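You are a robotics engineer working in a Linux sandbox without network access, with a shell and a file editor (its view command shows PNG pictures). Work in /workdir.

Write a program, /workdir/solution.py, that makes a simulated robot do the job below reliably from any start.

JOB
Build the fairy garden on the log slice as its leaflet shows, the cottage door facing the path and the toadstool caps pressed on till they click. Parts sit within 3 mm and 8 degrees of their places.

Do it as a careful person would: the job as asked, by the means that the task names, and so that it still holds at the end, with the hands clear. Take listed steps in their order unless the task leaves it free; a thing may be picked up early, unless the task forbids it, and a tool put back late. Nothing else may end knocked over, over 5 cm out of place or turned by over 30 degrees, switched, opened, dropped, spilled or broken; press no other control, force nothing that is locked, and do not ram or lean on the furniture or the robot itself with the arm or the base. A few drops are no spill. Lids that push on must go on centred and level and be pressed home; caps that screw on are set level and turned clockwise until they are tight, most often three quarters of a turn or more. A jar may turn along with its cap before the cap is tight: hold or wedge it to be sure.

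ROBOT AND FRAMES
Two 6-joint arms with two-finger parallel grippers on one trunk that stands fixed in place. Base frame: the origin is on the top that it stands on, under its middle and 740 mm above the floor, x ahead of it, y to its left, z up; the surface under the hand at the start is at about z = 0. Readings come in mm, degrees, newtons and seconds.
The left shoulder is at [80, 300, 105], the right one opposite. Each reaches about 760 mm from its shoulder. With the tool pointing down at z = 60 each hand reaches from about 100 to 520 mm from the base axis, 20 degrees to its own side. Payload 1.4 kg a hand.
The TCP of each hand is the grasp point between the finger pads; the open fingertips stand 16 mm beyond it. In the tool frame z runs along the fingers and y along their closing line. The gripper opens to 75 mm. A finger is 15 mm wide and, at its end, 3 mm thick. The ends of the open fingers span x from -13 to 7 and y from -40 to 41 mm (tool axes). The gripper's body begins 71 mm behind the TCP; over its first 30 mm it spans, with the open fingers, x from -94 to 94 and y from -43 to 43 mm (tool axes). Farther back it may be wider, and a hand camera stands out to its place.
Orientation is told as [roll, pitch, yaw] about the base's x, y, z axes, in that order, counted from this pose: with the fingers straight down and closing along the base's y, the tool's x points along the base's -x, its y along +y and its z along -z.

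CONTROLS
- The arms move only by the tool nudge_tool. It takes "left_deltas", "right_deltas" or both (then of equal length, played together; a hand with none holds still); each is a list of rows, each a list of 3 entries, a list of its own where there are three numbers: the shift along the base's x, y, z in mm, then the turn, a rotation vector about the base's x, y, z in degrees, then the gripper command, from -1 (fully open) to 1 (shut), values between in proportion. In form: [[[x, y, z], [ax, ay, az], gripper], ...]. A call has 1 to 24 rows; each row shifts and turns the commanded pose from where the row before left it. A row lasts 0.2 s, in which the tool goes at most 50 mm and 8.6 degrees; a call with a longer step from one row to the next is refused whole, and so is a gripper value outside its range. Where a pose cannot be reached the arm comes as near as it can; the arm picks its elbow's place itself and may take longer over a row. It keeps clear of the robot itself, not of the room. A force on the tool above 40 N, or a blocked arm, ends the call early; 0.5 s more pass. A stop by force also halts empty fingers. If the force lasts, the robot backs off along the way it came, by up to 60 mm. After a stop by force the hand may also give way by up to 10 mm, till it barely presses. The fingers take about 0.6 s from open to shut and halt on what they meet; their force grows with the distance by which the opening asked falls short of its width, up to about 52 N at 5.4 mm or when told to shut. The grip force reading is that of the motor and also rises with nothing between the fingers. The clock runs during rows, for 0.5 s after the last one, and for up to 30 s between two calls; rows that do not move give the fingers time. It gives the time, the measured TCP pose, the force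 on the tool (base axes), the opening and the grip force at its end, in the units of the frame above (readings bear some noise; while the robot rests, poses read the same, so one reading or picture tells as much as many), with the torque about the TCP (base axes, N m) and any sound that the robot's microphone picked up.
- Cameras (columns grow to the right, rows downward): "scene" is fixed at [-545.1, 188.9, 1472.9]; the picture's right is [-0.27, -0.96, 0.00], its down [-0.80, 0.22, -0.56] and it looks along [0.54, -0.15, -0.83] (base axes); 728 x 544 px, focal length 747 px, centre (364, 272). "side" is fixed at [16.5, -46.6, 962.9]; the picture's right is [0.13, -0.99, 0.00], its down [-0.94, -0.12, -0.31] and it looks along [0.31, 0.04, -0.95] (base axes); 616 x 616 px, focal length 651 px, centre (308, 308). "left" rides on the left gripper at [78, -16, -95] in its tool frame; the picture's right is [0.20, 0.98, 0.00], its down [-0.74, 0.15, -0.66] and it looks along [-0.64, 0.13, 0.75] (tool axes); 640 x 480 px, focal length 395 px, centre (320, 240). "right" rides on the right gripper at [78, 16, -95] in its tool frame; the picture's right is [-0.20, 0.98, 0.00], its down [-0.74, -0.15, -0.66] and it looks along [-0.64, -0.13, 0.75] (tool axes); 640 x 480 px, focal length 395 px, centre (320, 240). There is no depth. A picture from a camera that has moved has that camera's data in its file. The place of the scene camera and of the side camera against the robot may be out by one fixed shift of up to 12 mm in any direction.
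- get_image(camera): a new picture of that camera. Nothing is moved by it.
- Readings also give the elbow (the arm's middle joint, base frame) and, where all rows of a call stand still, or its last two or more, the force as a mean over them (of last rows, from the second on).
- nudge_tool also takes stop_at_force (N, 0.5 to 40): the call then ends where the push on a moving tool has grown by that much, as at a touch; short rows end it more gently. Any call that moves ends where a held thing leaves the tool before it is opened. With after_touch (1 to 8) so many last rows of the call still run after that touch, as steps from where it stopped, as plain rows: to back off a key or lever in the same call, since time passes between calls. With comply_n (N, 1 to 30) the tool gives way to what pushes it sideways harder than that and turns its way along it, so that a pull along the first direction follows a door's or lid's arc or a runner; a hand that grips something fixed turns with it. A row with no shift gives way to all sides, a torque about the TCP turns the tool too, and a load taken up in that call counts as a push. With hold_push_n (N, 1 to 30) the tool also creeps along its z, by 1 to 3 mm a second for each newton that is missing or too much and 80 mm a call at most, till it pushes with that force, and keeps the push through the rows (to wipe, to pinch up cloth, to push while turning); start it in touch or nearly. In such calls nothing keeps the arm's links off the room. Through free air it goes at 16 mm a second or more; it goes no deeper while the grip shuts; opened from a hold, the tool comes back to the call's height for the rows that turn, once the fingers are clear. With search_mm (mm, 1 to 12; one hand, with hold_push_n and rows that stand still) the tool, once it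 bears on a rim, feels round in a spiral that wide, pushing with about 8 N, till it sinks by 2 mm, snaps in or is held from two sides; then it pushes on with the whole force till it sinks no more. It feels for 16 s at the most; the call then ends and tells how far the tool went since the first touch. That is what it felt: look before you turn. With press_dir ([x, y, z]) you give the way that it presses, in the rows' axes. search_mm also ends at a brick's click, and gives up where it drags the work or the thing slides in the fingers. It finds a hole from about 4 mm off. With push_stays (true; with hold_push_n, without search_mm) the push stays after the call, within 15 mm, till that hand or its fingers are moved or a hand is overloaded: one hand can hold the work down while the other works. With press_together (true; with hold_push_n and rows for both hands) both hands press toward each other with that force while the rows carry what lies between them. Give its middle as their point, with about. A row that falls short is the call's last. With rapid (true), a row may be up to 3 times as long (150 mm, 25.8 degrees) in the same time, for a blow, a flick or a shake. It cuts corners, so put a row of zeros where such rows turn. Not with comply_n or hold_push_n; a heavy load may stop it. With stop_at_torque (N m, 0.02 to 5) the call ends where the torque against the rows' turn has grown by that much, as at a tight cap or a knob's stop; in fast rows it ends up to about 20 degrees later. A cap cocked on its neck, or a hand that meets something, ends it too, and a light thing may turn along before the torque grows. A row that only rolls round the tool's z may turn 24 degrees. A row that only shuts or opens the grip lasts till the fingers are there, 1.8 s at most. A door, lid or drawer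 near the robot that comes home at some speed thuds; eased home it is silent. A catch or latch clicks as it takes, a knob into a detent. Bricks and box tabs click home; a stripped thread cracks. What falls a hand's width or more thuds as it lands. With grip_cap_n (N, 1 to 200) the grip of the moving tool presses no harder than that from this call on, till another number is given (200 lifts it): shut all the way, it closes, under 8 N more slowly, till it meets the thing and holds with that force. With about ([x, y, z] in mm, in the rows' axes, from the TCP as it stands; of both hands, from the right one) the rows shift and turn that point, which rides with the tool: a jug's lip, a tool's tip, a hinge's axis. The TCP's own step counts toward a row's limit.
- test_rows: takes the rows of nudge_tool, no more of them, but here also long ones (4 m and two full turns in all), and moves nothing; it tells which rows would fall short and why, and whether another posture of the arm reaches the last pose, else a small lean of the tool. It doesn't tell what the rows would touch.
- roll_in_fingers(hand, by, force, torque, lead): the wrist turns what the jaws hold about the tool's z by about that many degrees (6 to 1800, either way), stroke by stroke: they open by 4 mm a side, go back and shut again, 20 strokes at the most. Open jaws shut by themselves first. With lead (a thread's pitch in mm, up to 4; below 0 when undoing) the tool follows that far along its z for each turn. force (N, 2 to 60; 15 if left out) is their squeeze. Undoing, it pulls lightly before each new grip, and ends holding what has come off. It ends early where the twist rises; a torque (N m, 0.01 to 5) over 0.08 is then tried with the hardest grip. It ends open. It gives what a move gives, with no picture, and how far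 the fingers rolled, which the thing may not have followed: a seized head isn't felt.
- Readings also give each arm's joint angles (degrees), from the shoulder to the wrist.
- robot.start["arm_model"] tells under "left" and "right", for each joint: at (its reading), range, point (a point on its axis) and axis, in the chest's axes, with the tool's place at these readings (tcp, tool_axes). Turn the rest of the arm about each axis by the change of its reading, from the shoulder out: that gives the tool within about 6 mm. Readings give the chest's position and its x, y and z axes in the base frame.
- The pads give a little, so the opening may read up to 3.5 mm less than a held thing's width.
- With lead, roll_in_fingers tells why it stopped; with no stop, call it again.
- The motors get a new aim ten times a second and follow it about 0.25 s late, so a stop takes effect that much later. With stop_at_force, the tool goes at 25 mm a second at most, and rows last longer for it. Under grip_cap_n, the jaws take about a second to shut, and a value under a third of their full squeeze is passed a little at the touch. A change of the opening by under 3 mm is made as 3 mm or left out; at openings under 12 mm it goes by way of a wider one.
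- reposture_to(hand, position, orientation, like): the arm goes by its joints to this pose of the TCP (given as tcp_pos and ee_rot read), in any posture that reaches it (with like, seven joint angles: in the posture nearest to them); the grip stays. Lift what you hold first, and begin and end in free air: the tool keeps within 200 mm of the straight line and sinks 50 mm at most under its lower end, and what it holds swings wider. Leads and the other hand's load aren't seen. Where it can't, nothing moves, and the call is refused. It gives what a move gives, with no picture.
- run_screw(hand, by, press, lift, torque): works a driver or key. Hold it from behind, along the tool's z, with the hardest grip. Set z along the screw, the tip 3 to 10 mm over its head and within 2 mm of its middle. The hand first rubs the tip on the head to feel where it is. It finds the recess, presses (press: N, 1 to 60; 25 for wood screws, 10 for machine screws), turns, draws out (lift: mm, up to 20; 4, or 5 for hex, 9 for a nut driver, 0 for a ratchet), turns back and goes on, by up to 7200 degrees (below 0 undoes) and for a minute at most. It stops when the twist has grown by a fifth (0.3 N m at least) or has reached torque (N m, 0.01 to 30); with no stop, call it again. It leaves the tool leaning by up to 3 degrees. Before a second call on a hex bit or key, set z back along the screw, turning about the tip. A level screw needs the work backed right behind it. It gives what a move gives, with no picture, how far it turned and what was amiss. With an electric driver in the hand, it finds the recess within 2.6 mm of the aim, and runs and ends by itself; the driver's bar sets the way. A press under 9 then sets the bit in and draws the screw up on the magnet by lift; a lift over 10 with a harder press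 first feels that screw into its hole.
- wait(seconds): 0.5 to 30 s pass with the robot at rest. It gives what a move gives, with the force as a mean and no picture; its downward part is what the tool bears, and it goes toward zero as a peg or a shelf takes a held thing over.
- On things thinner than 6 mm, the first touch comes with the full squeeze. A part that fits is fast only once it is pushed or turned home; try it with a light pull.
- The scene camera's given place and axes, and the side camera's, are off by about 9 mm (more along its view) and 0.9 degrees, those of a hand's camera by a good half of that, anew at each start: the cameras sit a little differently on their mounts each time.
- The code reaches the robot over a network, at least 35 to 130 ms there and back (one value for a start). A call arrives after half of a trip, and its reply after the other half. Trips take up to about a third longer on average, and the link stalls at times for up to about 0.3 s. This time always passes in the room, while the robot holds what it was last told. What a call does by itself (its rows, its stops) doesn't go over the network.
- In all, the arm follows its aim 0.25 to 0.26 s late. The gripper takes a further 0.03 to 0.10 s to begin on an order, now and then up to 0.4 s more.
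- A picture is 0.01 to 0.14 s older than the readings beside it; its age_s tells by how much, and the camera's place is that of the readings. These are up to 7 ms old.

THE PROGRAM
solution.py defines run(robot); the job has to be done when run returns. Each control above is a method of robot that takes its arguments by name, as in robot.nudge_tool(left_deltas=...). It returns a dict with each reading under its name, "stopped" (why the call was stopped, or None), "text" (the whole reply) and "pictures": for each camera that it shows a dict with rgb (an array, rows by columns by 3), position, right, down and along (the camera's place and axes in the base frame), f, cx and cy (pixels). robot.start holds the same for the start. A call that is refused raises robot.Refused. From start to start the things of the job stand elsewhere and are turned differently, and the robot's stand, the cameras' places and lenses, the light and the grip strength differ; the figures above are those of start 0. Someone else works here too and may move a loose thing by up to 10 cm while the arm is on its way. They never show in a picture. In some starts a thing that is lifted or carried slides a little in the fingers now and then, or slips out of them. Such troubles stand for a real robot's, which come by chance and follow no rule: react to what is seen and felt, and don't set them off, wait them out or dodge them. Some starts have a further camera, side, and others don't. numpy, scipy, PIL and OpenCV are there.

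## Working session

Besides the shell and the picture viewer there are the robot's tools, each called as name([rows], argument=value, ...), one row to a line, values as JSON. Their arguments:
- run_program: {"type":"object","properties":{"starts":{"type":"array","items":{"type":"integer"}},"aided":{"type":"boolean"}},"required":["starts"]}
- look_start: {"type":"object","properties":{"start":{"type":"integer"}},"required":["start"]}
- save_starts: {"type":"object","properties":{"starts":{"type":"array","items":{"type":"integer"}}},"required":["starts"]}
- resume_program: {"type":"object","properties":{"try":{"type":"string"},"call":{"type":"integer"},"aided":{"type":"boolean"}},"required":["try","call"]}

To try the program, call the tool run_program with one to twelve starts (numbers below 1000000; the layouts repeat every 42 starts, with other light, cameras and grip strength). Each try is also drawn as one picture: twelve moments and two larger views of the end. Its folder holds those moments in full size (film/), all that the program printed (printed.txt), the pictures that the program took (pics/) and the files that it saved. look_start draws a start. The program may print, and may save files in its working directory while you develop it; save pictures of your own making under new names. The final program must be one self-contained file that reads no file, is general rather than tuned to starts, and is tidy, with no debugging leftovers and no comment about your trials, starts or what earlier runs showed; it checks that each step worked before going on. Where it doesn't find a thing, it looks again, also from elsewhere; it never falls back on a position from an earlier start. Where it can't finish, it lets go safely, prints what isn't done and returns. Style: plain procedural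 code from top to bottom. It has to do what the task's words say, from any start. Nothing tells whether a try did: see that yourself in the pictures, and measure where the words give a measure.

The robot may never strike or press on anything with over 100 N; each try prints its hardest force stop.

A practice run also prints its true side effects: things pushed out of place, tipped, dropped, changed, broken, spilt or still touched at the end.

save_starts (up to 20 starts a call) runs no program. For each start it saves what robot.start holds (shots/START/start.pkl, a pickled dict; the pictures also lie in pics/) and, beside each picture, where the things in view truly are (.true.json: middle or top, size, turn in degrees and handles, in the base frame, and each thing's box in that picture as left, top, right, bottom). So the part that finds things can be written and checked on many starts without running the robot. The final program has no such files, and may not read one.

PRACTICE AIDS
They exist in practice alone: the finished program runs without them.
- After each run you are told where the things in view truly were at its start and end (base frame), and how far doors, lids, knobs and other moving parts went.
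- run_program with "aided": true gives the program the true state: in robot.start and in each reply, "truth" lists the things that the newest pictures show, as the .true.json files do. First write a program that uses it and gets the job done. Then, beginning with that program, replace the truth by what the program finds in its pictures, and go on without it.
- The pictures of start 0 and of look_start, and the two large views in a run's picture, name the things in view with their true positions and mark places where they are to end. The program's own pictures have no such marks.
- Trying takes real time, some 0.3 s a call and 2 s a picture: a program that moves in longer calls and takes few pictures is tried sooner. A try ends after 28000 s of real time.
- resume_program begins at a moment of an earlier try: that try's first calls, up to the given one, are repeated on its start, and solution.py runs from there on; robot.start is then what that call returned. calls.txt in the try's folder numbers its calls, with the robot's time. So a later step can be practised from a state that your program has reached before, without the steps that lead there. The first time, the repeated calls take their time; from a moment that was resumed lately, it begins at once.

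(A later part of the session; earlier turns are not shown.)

View /workdir/v/a.png

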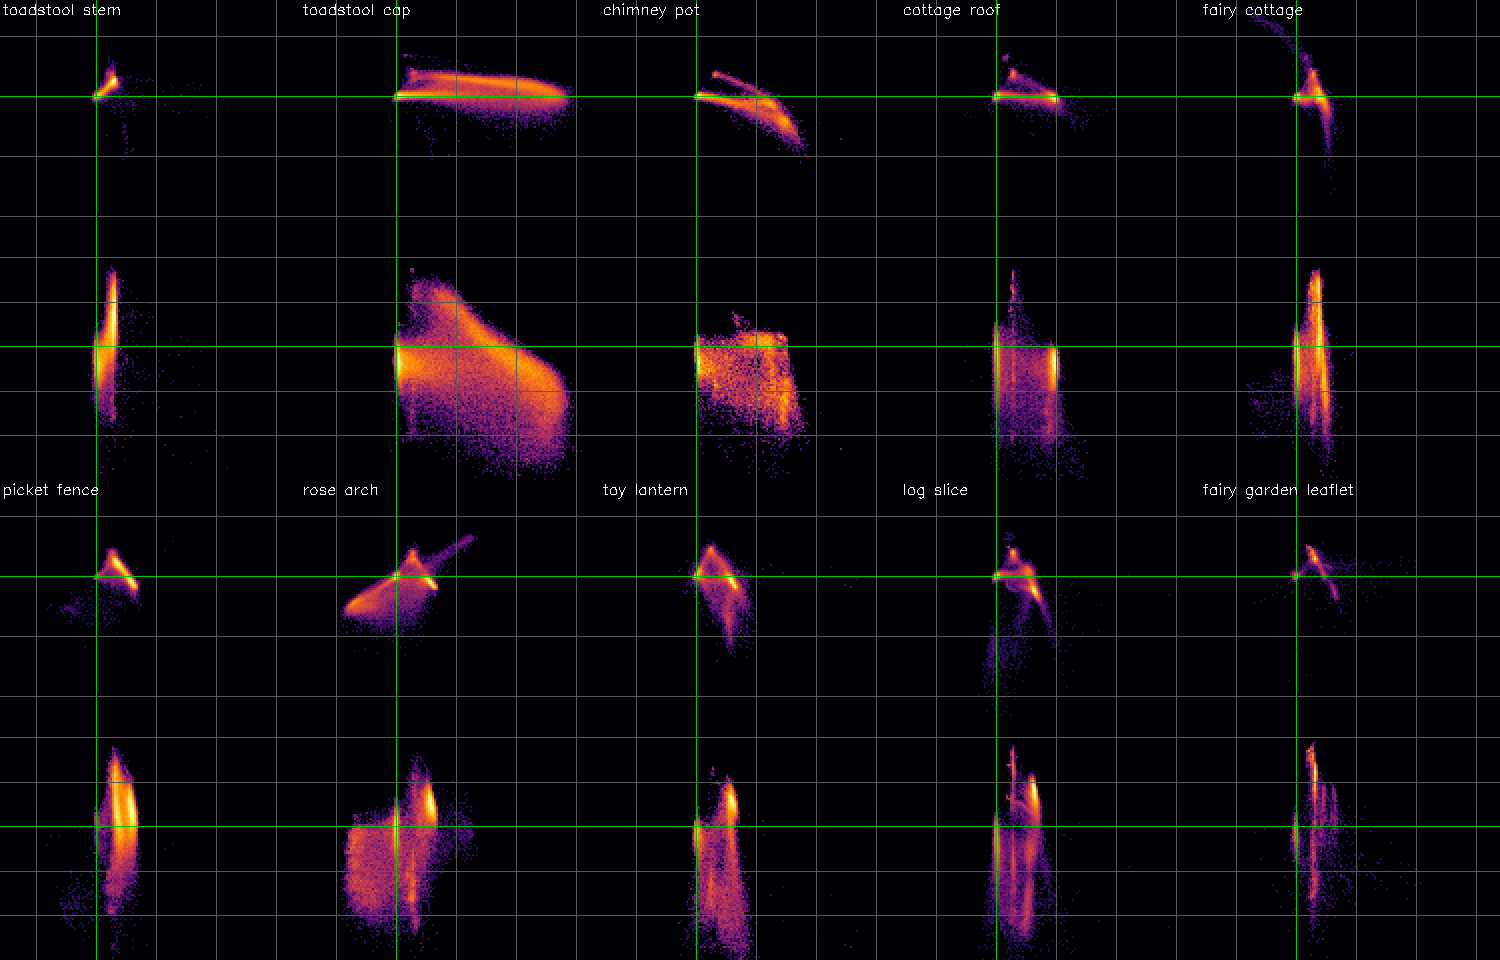

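```bash
cd /workdir && ls -la && cat base.py
```

```text
total 284592
drwxr-xr-x  7 agent agent     4096 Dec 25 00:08 .
drwxr-xr-x 22 root  root      4096 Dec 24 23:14 ..
-rw-r--r--  1 agent agent     3785 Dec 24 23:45 base.py
-rw-r--r--  1 agent agent 96384887 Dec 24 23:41 cal1.pkl
-rw-r--r--  1 agent agent     3159 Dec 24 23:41 cal1.py
-rw-r--r--  1 agent agent 98461464 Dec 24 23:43 cal2.pkl
-rw-r--r--  1 agent agent     2588 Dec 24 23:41 cal2.py
-rw-r--r--  1 agent agent 96387736 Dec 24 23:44 cal3.pkl
-rw-r--r--  1 agent agent     1847 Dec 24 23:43 cal3.py
-rw-r--r--  1 agent agent     2480 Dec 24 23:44 cal4.py
-rw-r--r--  1 agent agent     1839 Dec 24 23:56 cal5.pkl
-rw-r--r--  1 agent agent     2242 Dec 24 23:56 cal5.py
-rw-r--r--  1 agent agent     1853 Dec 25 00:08 col1.py
-rw-r--r--  1 agent agent      708 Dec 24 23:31 e1.py
-rw-r--r--  1 agent agent     1841 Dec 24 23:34 e2.py
-rw-r--r--  1 agent agent     1651 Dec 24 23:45 e3.py
-rw-r--r--  1 agent agent     1561 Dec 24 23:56 e4.py
-rw-r--r--  1 agent agent      865 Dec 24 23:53 fing1.py
-rw-r--r--  1 agent agent    10439 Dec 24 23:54 fing2.pkl
-rw-r--r--  1 agent agent     3924 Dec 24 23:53 fing2.py
-rw-r--r--  1 agent agent     1169 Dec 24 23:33 fitfk.py
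-rw-r--r--  1 agent agent     1049 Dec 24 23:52 grid.py
-rw-r--r--  1 agent agent      841 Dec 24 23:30 mont.py
-rw-r--r--  1 agent agent     3422 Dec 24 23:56 off.py
drwxr-xr-x  2 agent agent     4096 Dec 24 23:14 pics
-rw-r--r--  1 agent agent      713 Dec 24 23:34 rect.py
drwxr-xr-x  8 agent agent     4096 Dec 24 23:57 runs
drwxr-xr-x 62 agent agent     4096 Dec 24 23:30 shots
-rw-r--r--  1 agent agent     8768 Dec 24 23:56 solution.py
drwxr-xr-x  3 agent agent     4096 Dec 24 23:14 start0
-rw-r--r--  1 agent agent      653 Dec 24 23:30 survey.py
-rw-r--r--  1 agent agent    35302 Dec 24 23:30 survey.txt
-rw-r--r--  1 agent agent     1619 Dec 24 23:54 sweep.py
drwxr-xr-x  2 agent agent     4096 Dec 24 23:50 v
import numpy as np, pickle, time
from scipy.spatial.transform import Rotation as Rot
R0=np.diag([-1.,1.,-1.])
def ee2R(e): return Rot.from_euler('xyz',e,degrees=True).as_matrix()@R0
def R2ee(R): return Rot.from_matrix(R@R0.T).as_euler('xyz',degrees=True)
def rv(v): return Rot.from_rotvec(np.radians(v)).as_matrix()
def vr(R): return np.degrees(Rot.from_matrix(R).as_rotvec())
class S: pass
G=S(); G.log=[]; 
def init(robot):
    G.robot=robot; G.last=robot.start; G.grip={'left':-1.,'right':-1.}
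def pose(h): return np.array(G.last[h+'_tcp_pos']),ee2R(G.last[h+'_ee_rot'])
def call(name,**kw):
    r=getattr(G.robot,name)(**kw)
    if 'left_tcp_pos' in r: G.last=r
    G.log.append((name,kw,r))
    return r
def rel(h,dp,dr=(0,0,0),grip=None,step=30,rstep=7,still=0,**kw):
    if grip is not None: G.grip[h]=grip
    dp=np.array(dp,float);dr=np.array(dr,float)
    n=max(1,int(np.ceil(max(np.linalg.norm(dp)/step,np.linalg.norm(dr)/rstep))))
    rows=[[list(dp/n),list(dr/n),G.grip[h]]]*n+[[[0,0,0],[0,0,0],G.grip[h]]]*still
    while rows:
        r=call('nudge_tool',**{h+'_deltas':rows[:24]},**kw); rows=rows[24:]
        if r['stopped']: print('STOP',r['stopped']); break
    return r
def goto(h,p,R,**kw):
    p0,Rc=pose(h)
    return rel(h,np.array(p)-p0,vr(R@Rc.T),**kw)
def show(h,tag=''):
    r=G.last
    say(tag,r['time_s'],r[h+'_tcp_pos'],r[h+'_ee_rot'],'F',r[h+'_contact_force'],'w',r[h+'_grip_width'],r[h+'_gripper_force'],'q',r[h+'_joint angles'],r['stopped'])
def snap(c): return call('get_image',camera=c)
def save(): pickle.dump((G.robot.start,G.log),open('log.pkl','wb'))
LO=np.array([-148,-88,2,-88,2,-118.]);HI=np.array([173,118,175,88,178,118.])
SG={'left':1,'right':-1}
def Rx(a): c,s=np.cos(a),np.sin(a); return np.array([[1,0,0],[0,c,-s],[0,s,c]])
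def Ry(a): c,s=np.cos(a),np.sin(a); return np.array([[c,0,s],[0,1,0],[-s,0,c]])
def Rz(a): c,s=np.cos(a),np.sin(a); return np.array([[c,-s,0],[s,c,0],[0,0,1]])
L3=74.5;TX=44.;TZ=166.
def fk(h,q):
    sg=SG[h]; q=np.radians(q)
    R=Rz(-sg*q[0]); p=np.array([60,300.*sg,105])+R@[20,0,0]
    R=R@Ry(q[1]); p=p+R@[0,0,264]
    R=R@Ry(q[2]); p=p+R@[-60,0,245]
    R=R@Ry(q[3]); p=p+R@[0,0,L3]
    R=R@Rx(-sg*(q[4]-np.pi/2))@Rz(-sg*q[5])
    return p+R@[TX,0,TZ],R
def ik(h,p,R):
    sg=SG[h]
    W=np.array(p)-R@[TX,0,TZ]-[60,300*sg,105]
    az=np.arctan2(W[1],W[0]); r=np.hypot(W[0],W[1])-20
    M=Rz(-az)@R; z=M[:,2]
    th=np.arctan2(z[0],z[2])%(2*np.pi); b=-np.arcsin(np.clip(z[1],-1,1))
    N=Rx(-b)@Ry(-th)@M; g=np.arctan2(N[1,0],N[0,0])
    u,v=r-L3*np.sin(th),W[2]-L3*np.cos(th)
    l2=np.hypot(60,245); c=(u*u+v*v-264**2-l2**2)/(2*264*l2)
    if abs(c)>1: return None
    e=np.arccos(c); q2=np.arctan2(u,v)-np.arctan2(l2*np.sin(e),264+l2*c); q3=e+np.arctan2(60,245)
    return np.degrees([-sg*az,q2,q3,th-q2-q3,np.pi/2-sg*b,-sg*g])
def ok(h,p,R,m=2):
    q=ik(h,p,R); return q is not None and (q>LO+m).all() and (q<HI-m).all()
def qof(r,h): q=r[h+'_joint angles']; return np.array(q[:2]+q[3:])
def jgoto(h,p,R,grip=None,still=1):
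    if grip is not None: G.grip[h]=grip
    q0=ik(h,*pose(h)); q1=ik(h,p,R)
    pc,Rc=pose(h); rows=[]
    n=int(max(np.abs(q1-q0).max()/5,np.linalg.norm(p-pc)/25,np.linalg.norm(vr(R@Rc.T))/6))+1
    for t in np.arange(1,n+1)/n:
        a,A=fk(h,q0+(q1-q0)*t); rows.append([list(a-pc),list(vr(A@Rc.T)),G.grip[h]]); pc,Rc=a,A
    rows+=[[[0,0,0],[0,0,0],G.grip[h]]]*still
    while rows:
        r=call('nudge_tool',**{h+'_deltas':rows[:24]}); rows=rows[24:]
        if r['stopped']: print('STOP',r['stopped']); break
    G.log[-1][1]['target']=(p,R)
def say(*a):
    with open('say.txt','a') as f: print(*a,file=f)
def tool(az,lean=0,roll=0,side=0): return rv([0,0,az])@rv([side,-lean,0])@rv([0,0,roll])@R0
def azim(h,p): return np.degrees(np.arctan2(p[1]-300*SG[h],p[0]-60))
```

```bash
cd /workdir && cat off.py cal4.py cal5.py fing2.py col1.py mont.py
```

```text
def chain(h,q):
    sg=SG[h]; q=np.radians(q); A=[];O=[]
    p=np.array([60,300.*sg,105]); A.append(np.array([0,0,-sg*1.]));O.append(p)
    R=Rz(-sg*q[0]); p=p+R@[20,0,0]; A.append(R[:,1]);O.append(p)
    R=R@Ry(q[1]); p=p+R@[0,0,264]; A.append(R[:,1]);O.append(p)
    R=R@Ry(q[2]); p=p+R@[-60,0,245]; A.append(R[:,1]);O.append(p)
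    R=R@Ry(q[3]); p=p+R@[0,0,L3]; A.append(-sg*R[:,0]);O.append(p)
    R=R@Rx(-sg*(q[4]-np.pi/2)); A.append(-sg*R[:,2]);O.append(p)
    R=R@Rz(-sg*q[5])
    return np.array(A),np.array(O),p+R@[TX,0,TZ],R
def grav(A,O,p,R):
    M=[(1,(O[1]+O[2])/2,1.2),(2,(O[2]+O[3])/2,1.0),(3,(O[3]+O[4])/2,.45),(4,O[4]+30*R[:,2],.4),(5,p+R@[-35,0,-85],.7)]
    return np.array([sum(A[j]@np.cross(c-O[j],[0,0,-9.81*m]) for k,c,m in M if k>=j)/1000 for j in range(6)])
def model(h,q,y,HE):
    g=grav(*chain(h,q))
    p,R=fk(h,q+y[:6]+y[12:18]*g)
    B=rv(y[18:21]); b=np.array([60,300*SG[h],0]); p=B@(p-b)+b+y[21:24]; R=B@R
    return (R,p),(R@rv(y[6:9])@HE[0],p+R@(HE[1]+y[9:12]))
def qr(r,h): return ik(h,np.array(r[h+'_tcp_pos']),ee2R(r[h+'_ee_rot']))
CAL={4:{'left':(np.array([0.1744, 0.2391, 0.5007, -3.1101, 0.2302, -0.6414, -0.0127, -0.2339, 0.6082, -4.2048, -3.3012, 0.1294, 0.0, 0.0357, 0.0163, 0.2305, 1.1213, 0.0, 0.2067, -1.2557, -0.0436, -6.4334, -0.437, 0.5052]),(np.array([[0.20327, -0.738159, -0.643275], [0.979122, 0.153992, 0.132689], [0.001114, -0.656816, 0.75405]]),np.array([78.457, -16.859, -94.28]))),'right':(np.array([0.3236, -0.608, -0.1685, 0.5742, 1.6026, -2.8004, -0.3813, 0.0534, -0.0735, -2.6205, 4.9403, 1.5336, 0.0, 0.0346, 0.0156, 0.4342, 0.8027, 0.0003, -0.2742, -0.1641, 0.0809, 3.6129, 3.6574, -1.9954]),(np.array([[-0.202677, -0.739454, -0.641973], [0.979246, -0.153043, -0.132874], [5e-06, -0.65558, 0.755126]]),np.array([77.074, 14.88, -95.956])))},6:{'left':(np.array([0.0749, 0.4768, -0.3128, 1.851, -0.5869, 3.8783, 0.1041, -0.2743, 0.1101, 1.7011, -0.033, -5.5455, -0.0, 0.0388, 0.0104, 0.4691, 1.2586, -0.0, 0.0951, -1.283, -0.0188, 10.0694, 4.1789, -3.8484]),(np.array([[0.20231, -0.738214, -0.643514], [0.979322, 0.152466, 0.132979], [-5.3e-05, -0.65711, 0.753794]]),np.array([78.403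, -16.897, -94.212]))),'right':(np.array([0.1455, -0.4079, 0.2015, 0.022, 1.1713, 2.4216, -0.0766, 0.0149, -0.1831, -2.2303, -4.3349, 4.326, 0.0, 0.0434, 0.0144, 0.5379, 0.6435, 0.0004, -0.4459, -0.7079, 0.0363, 2.7062, 0.0406, -1.7027]),(np.array([[-0.203307, -0.738799, -0.642528], [0.979115, -0.152863, -0.134043], [0.000812, -0.656361, 0.754447]]),np.array([77.259, 14.844, -96.044])))}}

def tp(h):
    R,p=model(h,qr(G.last,h),*G.cal[h])[0]; return p,R
def inv(h,p,R):
    a,A=np.array(p,float),R
    for i in range(5):
        q=ik(h,a,A)
        if q is None: return a,A
        Rt,pt=model(h,q,*G.cal[h])[0]; a=a+p-pt; A=R@Rt.T@A
    return a,A
def tgo(h,p,R,grip=None): jgoto(h,*inv(h,p,R),grip=grip)
def lin(h,p,R,tol=.5,n=5,**kw):
    a,A=inv(h,p,R)
    for i in range(n):
        r=goto(h,a,A,**kw)
        if r['stopped'] or np.linalg.norm(pose(h)[0]-a)<tol: break
    say('lin',i,(tp(h)[0]-p).round(1),vr(tp(h)[1]@R.T).round(1),r[h+'_contact_force'],r['stopped'])
def grip(h,w,**kw): return rel(h,[0,0,0],grip=1-w/37.5,still=2,**kw)
def best(h,p,yaws,lean):
    o=[]
    for y in yaws:
        R=tool(y,lean); a,A=inv(h,np.array(p)+[0,0,45],R)
        if ok(h,a,A) and ok(h,*inv(h,np.array(p),R)): o.append((abs(ik(h,a,A)[5]),y))
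    return tool(min(o)[1],lean)
import pickle,numpy as np
from base import *
from scipy.optimize import least_squares
ALL=pickle.load(open('cal3.pkl','rb'))
from cal1 import camRT
def chain(h,q):
    sg=SG[h]; q=np.radians(q); A=[];O=[]
    p=np.array([60,300.*sg,105]); A.append(np.array([0,0,-sg*1.]));O.append(p)
    R=Rz(-sg*q[0]); p=p+R@[20,0,0]; A.append(R[:,1]);O.append(p)
    R=R@Ry(q[1]); p=p+R@[0,0,264]; A.append(R[:,1]);O.append(p)
    R=R@Ry(q[2]); p=p+R@[-60,0,245]; A.append(R[:,1]);O.append(p)
    R=R@Ry(q[3]); p=p+R@[0,0,L3]; A.append(-sg*R[:,0]);O.append(p)
    R=R@Rx(-sg*(q[4]-np.pi/2)); A.append(-sg*R[:,2]);O.append(p)
    R=R@Rz(-sg*q[5])
    return np.array(A),np.array(O),p+R@[TX,0,TZ],R
def grav(A,O,p,R):
    M=[(1,(O[1]+O[2])/2,1.2),(2,(O[2]+O[3])/2,1.0),(3,(O[3]+O[4])/2,.45),(4,O[4]+30*R[:,2],.4),(5,p+R@[-35,0,-85],.7)]
    return np.array([sum(A[j]@np.cross(c-O[j],[0,0,-9.81*m]) for k,c,m in M if k>=j)/1000 for j in range(6)])
if __name__=='__main__':
 for run in('006_start4','006_start6'):
  V=[v for v in ALL if v['run']==run]
  for v in V:
    h=v['h']; p=np.array(v['r'][h+'_tcp_pos']); R=ee2R(v['r'][h+'_ee_rot']); v['q']=ik(h,p,R); v['g']=grav(*chain(h,v['q']))
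    Rc,tc=camRT(v['P']); v['he']=(R.T@Rc,R.T@(tc-p))
  HE={h:(Rot.from_matrix([v['he'][0] for v in V if v['h']==h]).mean().as_matrix(),np.mean([v['he'][1] for v in V if v['h']==h],0)) for h in SG}
  print(run,{h:HE[h][1].round(2) for h in SG})
  st=pickle.load(open(f'runs/{run}/log.pkl','rb'))[0]; T={t['name']:t for t in st['truth']}['log slice']
  for name,mask in (('offsets+he',[1]*12+[0]*12),('+sag',[1]*18+[0]*6),('+base',[1]*24)):
    mask=np.array(mask)
    def res(z):
        o=[]; Rs=Rz(np.radians(T['yaw']+z[3])); ts=np.array(T['centre'][:2]+[30.])+z[:3]
        for v in V:
            h=v['h']; y=(z[5:29] if h=='left' else z[29:])*mask
            p,R=fk(h,v['q']+y[:6]+y[12:18]*v['g'])
            t=p+R@(HE[h][1]+y[9:12]); R=R@rv(y[6:9])@HE[h][0]
            B=rv(y[18:21]); b=np.array([60,300*SG[h],0]); t=B@(t-b)+b+y[21:24]; R=B@R
            Re,te=v['est']; Re=Rs@Re; te=ts+Rs@te*(1+z[4]/100)
            o+=list(te-t)+list(vr(Re@R.T)*4)
        return np.array(o+list(z[5:]*0.02)+list(z[[0,1,3]]*3))
    r=least_squares(res,np.zeros(53)); e=r.fun[:6*len(V)].reshape(-1,6)/[1,1,1,4,4,4]
    print(name,'rms',e.std(0).round(2),'slice',r.x[:5].round(2))
    for y in (r.x[5:29],r.x[29:]): print('   dq',y[:6].round(2),'he',y[6:12].round(2),'sag',y[12:18].round(2),'base',y[18:].round(1))
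import pickle,numpy as np
from base import *
from cal4 import chain,grav
from cal1 import camRT,views,proj
from scipy.optimize import least_squares
CAM={'left':np.array([78.4,-16.9,-94.2]),'right':np.array([77.2,14.85,-96.0])}
def model(h,q,y,HE):
    g=grav(*chain(h,q))
    p,R=fk(h,q+y[:6]+y[12:18]*g)
    B=rv(y[18:21]); b=np.array([60,300*SG[h],0]); p=B@(p-b)+b+y[21:24]; R=B@R
    return (R,p),(R@rv(y[6:9])@HE[0],p+R@(HE[1]+y[9:12]))
def qr(r,h): return ik(h,np.array(r[h+'_tcp_pos']),ee2R(r[h+'_ee_rot']))
if __name__=='__main__':
 FX=pickle.load(open('fing2.pkl','rb'))[1]; FS=np.array([.1,.1,.1,.15,.15,.15])
 ALL=pickle.load(open('cal3.pkl','rb')); OUT={}
 for run in('006_start4','006_start6'):
  V=[v for v in ALL if v['run']==run]
  for v in V:
    h=v['h']; p=np.array(v['r'][h+'_tcp_pos']); R=ee2R(v['r'][h+'_ee_rot']); v['q']=ik(h,p,R)
    Rc,tc=camRT(v['P']); v['he']=(R.T@Rc,R.T@(tc-p))
  HE={h:(Rot.from_matrix([v['he'][0] for v in V if v['h']==h]).mean().as_matrix(),np.mean([v['he'][1] for v in V if v['h']==h],0)) for h in SG}
  st=pickle.load(open(f'runs/{run}/log.pkl','rb'))[0]; T={t['name']:t for t in st['truth']}['log slice']
  sig=np.array([1,1,1,2,2,2,.5,.5,.5,4,4,4,.01,.05,.05,.3,.5,.01,.5,.5,.5,6,6,3]*2)
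  def res(z):
        o=[]; Rs=Rz(np.radians(T['yaw']+z[3])); ts=np.array(T['centre'][:2]+[38.])+z[:3]
        for v in V:
            h=v['h']; y=(z[5:29] if h=='left' else z[29:])
            R,t=model(h,v['q'],y,HE[h])[1]
            Re,te=v['est']; Re=Rs@Re; te=ts+Rs@te*(1+z[4]/100)
            o+=list((te-t)/.3)+list(vr(Re@R.T)/.06)
        return np.array(o+list(z[5:]/sig)+list(z[[0,1,3]]*3)+[z[2]*100]+list((z[11:17]-FX[(int(run[-1]),'left')])/FS)+list((z[35:41]-FX[(int(run[-1]),'right')])/FS))
  r=least_squares(res,np.zeros(53)); e=r.fun[:6*len(V)].reshape(-1,6)*np.repeat([.3,.06],3)
  sd=np.sqrt(np.diag(np.linalg.inv(r.jac.T@r.jac)))
  print('rms',e.std(0).round(2),'slice',r.x[:5].round(2),sd[:5].round(2))
  for y in (r.x[5:29],r.x[29:],sd[29:]): print('   dq',y[:6].round(2),'he',y[6:12].round(2),'sag',y[12:18].round(2),'base',y[18:].round(1))
  OUT[int(run[-1])]={'left':(r.x[5:29],HE['left']),'right':(r.x[29:],HE['right']),'slice':r.x[:5]}
 pickle.dump(OUT,open('cal5.pkl','wb'))
from cal5 import *
import cv2
from mont import mont
C=pickle.load(open('cal5.pkl','rb'))[4]
st,V=views('007_start4')
P0=np.array([[12,18,-45],[8,4.5,-8],[4,1.7,15.5],[4,0,16],[-5,0,16],[-18,0,-3],[-36,0,-23],[-60,0,-44.]])
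IM=[]
for h,idx in (('left',range(0,4)),('right',range(6,10))):
    for i in idx: IM.append(dict(g=(4,h),rgb=V[i]['P']['rgb'],w=V[i]['r'][h+'_grip_width']))
for s in range(60):
    if s==4: continue
    st=pickle.load(open(f'shots/{s}/start.pkl','rb'))
    for h in SG: IM.append(dict(g=(s,h),rgb=st['pictures'][h]['rgb'],w=st[h+'_grip_width']))
def cam(h,x): HE=C[h][1]; return rv(x[:3])@HE[0],HE[1]+x[3:]
SEG=np.array([0]*8+[1]*5+[2]*1+[3]*2+[4]*5+[5]*4+[6]*4); 
TT=np.concatenate([(np.arange(n)+.5)/n*.8+.1 for n in np.bincount(SEG)])
def pts(P,w):
    A=P[SEG]+(P[SEG+1]-P[SEG])*TT[:,None]+[0,w/2,0]; D=P[SEG+1]-P[SEG]
    return np.r_[A,A*[1,-1,1]],np.r_[D,-D*[1,-1,1]]
def pn(P,w,R,t):
    A,D=pts(P,w); u=proj(R,t,A); d=proj(R,t,A+D*.01)-u; d/=np.linalg.norm(d,axis=1)[:,None]
    vis=np.r_[(SEG<3)|(w/2>t[1]+6),(SEG<3)|(-w/2<t[1]-6)]
    return u,np.c_[-d[:,1],d[:,0]],vis
def samp(im,u): return cv2.remap(im,u[...,0].astype('f'),u[...,1].astype('f'),cv2.INTER_LINEAR,borderMode=cv2.BORDER_REPLICATE)
def search(im,u,n,r):
    s=np.arange(-r-2,r+2.01,.5); L=samp(im,u[:,None]+n[:,None]*s[:,None]); g=(L[:,4:]-L[:,:-4]).max(-1); g=g/(L[:,:-4].max(-1)+40)
    k=g[:,1:-1].argmax(1)+1; i=np.arange(len(u)); a,b,c=g[i,k-1],g[i,k],g[i,k+1]
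    g2=(L[:,4:]-L[:,:-4]).mean(-1); lo=np.clip(k-3,1,g2.shape[1]-8); k=lo+g2[i[:,None],lo[:,None]+np.arange(7)].argmax(1); a,b2,c=g2[i,k-1],g2[i,k],g2[i,k+1]
    return s[k+2]+.25*np.clip((a-c)/(a-2*b2+c-1e-9),-2,2),b>0.12
X={}
P=P0.copy()
for m in IM:
    m['im']=cv2.GaussianBlur(m['rgb'].astype('f'),(0,0),.7); h=m['g'][1]
    if m['g'] in X: continue
    c=m['im']; mk=((c.max(-1)-c.min(-1)<0.2*c.max(-1)+3)&(c.max(-1)<110)).astype('f'); mk=cv2.GaussianBlur(mk,(0,0),2)
    best=(-9,0)
    for x in np.mgrid[-10:11:2,-10:11:2,-10:11:2].reshape(3,-1).T:
        x=np.r_[0,0,0,x]; u,n,vis=pn(P,m['w'],*cam(h,x)); sc=(samp(mk,(u-6*n)[None])-samp(mk,(u+6*n)[None])).mean()
        if sc>best[0]: best=(sc,x*1.)
    X[m['g']]=best[1]; m['sc']=best[0]
print(np.percentile([m['sc'] for m in IM if 'sc' in m],[0,10,50]))
keys=list(X); sig=np.array([.35]*3+[3.]*3)
def one(m,P,x):
    u,n,vis=pn(P,m['w'],*cam(m['g'][1],x)); return ((u-m['e'])*m['n']).sum(1)*m['ok']
for it,r in enumerate((10,8,6,4,3,3,2,2)):
    for m in IM:
        u,n,vis=pn(P,m['w'],*cam(m['g'][1],X[m['g']])); s,ok_=search(m['im'],u,n,r); m['e']=u+n*s[:,None]; m['n']=n; m['ok']=ok_&vis&(u>3).all(1)&(u<[636,476]).all(1)
    for k in range(3):
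        N=24+6*len(keys); Hs=np.zeros((N,N)); b=np.zeros(N); E=[]
        for m in IM:
            x=X[m['g']]; e=one(m,P,x); j=24+6*keys.index(m['g']); idx=np.r_[0:24,j:j+6]
            J=np.array([(one(m,P+d[:24].reshape(8,3),x+d[24:])-e)/.01 for d in np.eye(30)*.01]).T
            w=1/(1+(e/(r/5))**2)/.3**2*(5 if m['g'][0]==4 else 1); Hs[np.ix_(idx,idx)]+=(J.T*w)@J; b[idx]+=(J.T*w)@e; E+=list(e[m['ok']])
        pr=np.r_[np.full(24,1/2.**2),np.tile(1/sig**2,len(keys))]; z=np.r_[(P-P0).ravel(),np.concatenate([X[k] for k in keys])]
        d=-np.linalg.solve(Hs+np.diag(pr),b+pr*z); P+=d[:24].reshape(8,3)
        for i,k in enumerate(keys): X[k]=X[k]+d[24+6*i:30+6*i]
    print(r,np.percentile(np.abs(E),[50,80,95]).round(2),flush=True)
print(P.round(2).tolist())
for h in SG:
    A=np.array([X[k] for k in keys if k[1]==h]); print(h,A.mean(0).round(2),A.std(0).round(2),'s4',X[(4,h)].round(2),'s6',X[(6,h)].round(2))
pickle.dump((P,X),open('fing2.pkl','wb'))
ims=[]
for m in [IM[i] for i in (0,2,7,10,11,21)]:
    im=cv2.resize(m['rgb'],None,fx=1,fy=1); u,n,vis=pn(P,m['w'],*cam(m['g'][1],X[m['g']]))
    for a in u[vis]: cv2.circle(im,tuple(a.round().astype(int)),1,(255,0,0),-1)
    ims.append(im[130:])
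mont(ims,3,'v/a.png',scale=.9)
import pickle,json,numpy as np,cv2
def feats(rgb):
    L=np.log(cv2.GaussianBlur(rgb.astype('f'),(0,0),.6)+6)
    F=np.dstack([L[...,0]-L[...,1],L[...,2]-L[...,1],L.mean(-1)])
    g=(F[...,0]<-.06)&(F[...,0]>-.45)&(F[...,1]<-.06)&(F[...,1]>-.45)&(F[...,0]+F[...,1]<-.25)&(F[...,2]>3.6)
    return F,np.median(F[g],0) if g.sum()>2000 else None,g.mean()
if __name__=='__main__':
  D={};TB=[]
  for s in range(60):
    st=pickle.load(open(f'shots/{s}/start.pkl','rb'))
    for c,P in st['pictures'].items():
        F,t,fr=feats(P['rgb'])
        if t is None or fr<.1: continue
        TB.append(t); F=F-t
        for th in json.load(open(f'shots/{s}/pics/000_{c}.true.json'))['things']:
            if 'box' not in th: continue
            l,tp,r,b=th['box']; X=F[tp:b+1,l:r+1].reshape(-1,3)
            if len(X)>150: D.setdefault(th['name'],[]).append(X[np.random.choice(len(X),300)])
  print(np.percentile(TB,[0,5,50,95,100],axis=0).round(2))
  ims=[]
  for n in ['toadstool stem','toadstool cap','chimney pot','cottage roof','fairy cottage','picket fence','rose arch','toy lantern','log slice','fairy garden leaflet']:
    X=np.concatenate(D[n]); col=[]
    for j,lo,hi in ((1,-1.2,.8),(2,-1.5,1.2)):
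        H=np.histogram2d(X[:,j],X[:,0],(120,150),((lo,hi),(-.8,1.7)))[0]; H=np.log1p(H); im=cv2.applyColorMap((H/H.max()*255).astype('u1')[::-1],cv2.COLORMAP_INFERNO); im=cv2.resize(im,None,fx=2,fy=2,interpolation=0)
        for a in (-.5,0,.5,1,1.5): cv2.line(im,(int((a+.8)*120),0),(int((a+.8)*120),240),(90,90,90) if a else (0,200,0),1)
        for a in (-1,-.5,0,.5,1): y=int(240-(a-lo)/(hi-lo)*240); cv2.line(im,(0,y),(300,y),(90,90,90) if a else (0,200,0),1)
        col.append(im)
    im=np.vstack(col); cv2.putText(im,n,(2,14),0,.5,(255,255,255),1); ims.append(im)
  cv2.imwrite('v/a.png',np.vstack([np.hstack(ims[:5]),np.hstack(ims[5:])]))
import sys,pickle,numpy as np,cv2
def mont(ims,cols,out,labels=None,scale=1.0):
    h=max(i.shape[0] for i in ims);w=max(i.shape[1] for i in ims)
    rows=(len(ims)+cols-1)//cols
    M=np.zeros((rows*h,cols*w,3),np.uint8)
    for k,i in enumerate(ims):
        i=np.ascontiguousarray(i).copy()
        if i.ndim==2: i=np.dstack([i]*3)
        if labels: cv2.putText(i,str(labels[k]),(4,18),0,0.6,(255,0,255),2)
        M[k//cols*h:k//cols*h+i.shape[0],k%cols*w:k%cols*w+i.shape[1]]=i
    if scale!=1: M=cv2.resize(M,None,fx=scale,fy=scale,interpolation=cv2.INTER_AREA if scale<1 else cv2.INTER_CUBIC)
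    cv2.imwrite(out,M[...,::-1])
if __name__=='__main__':
    cam=sys.argv[1]; ss=[int(x) for x in sys.argv[2].split(',')]
    mont([pickle.load(open(f'shots/{s}/start.pkl','rb'))['pictures'][cam]['rgb'] for s in ss],3,'v/m_%s.png'%cam,ss)
```

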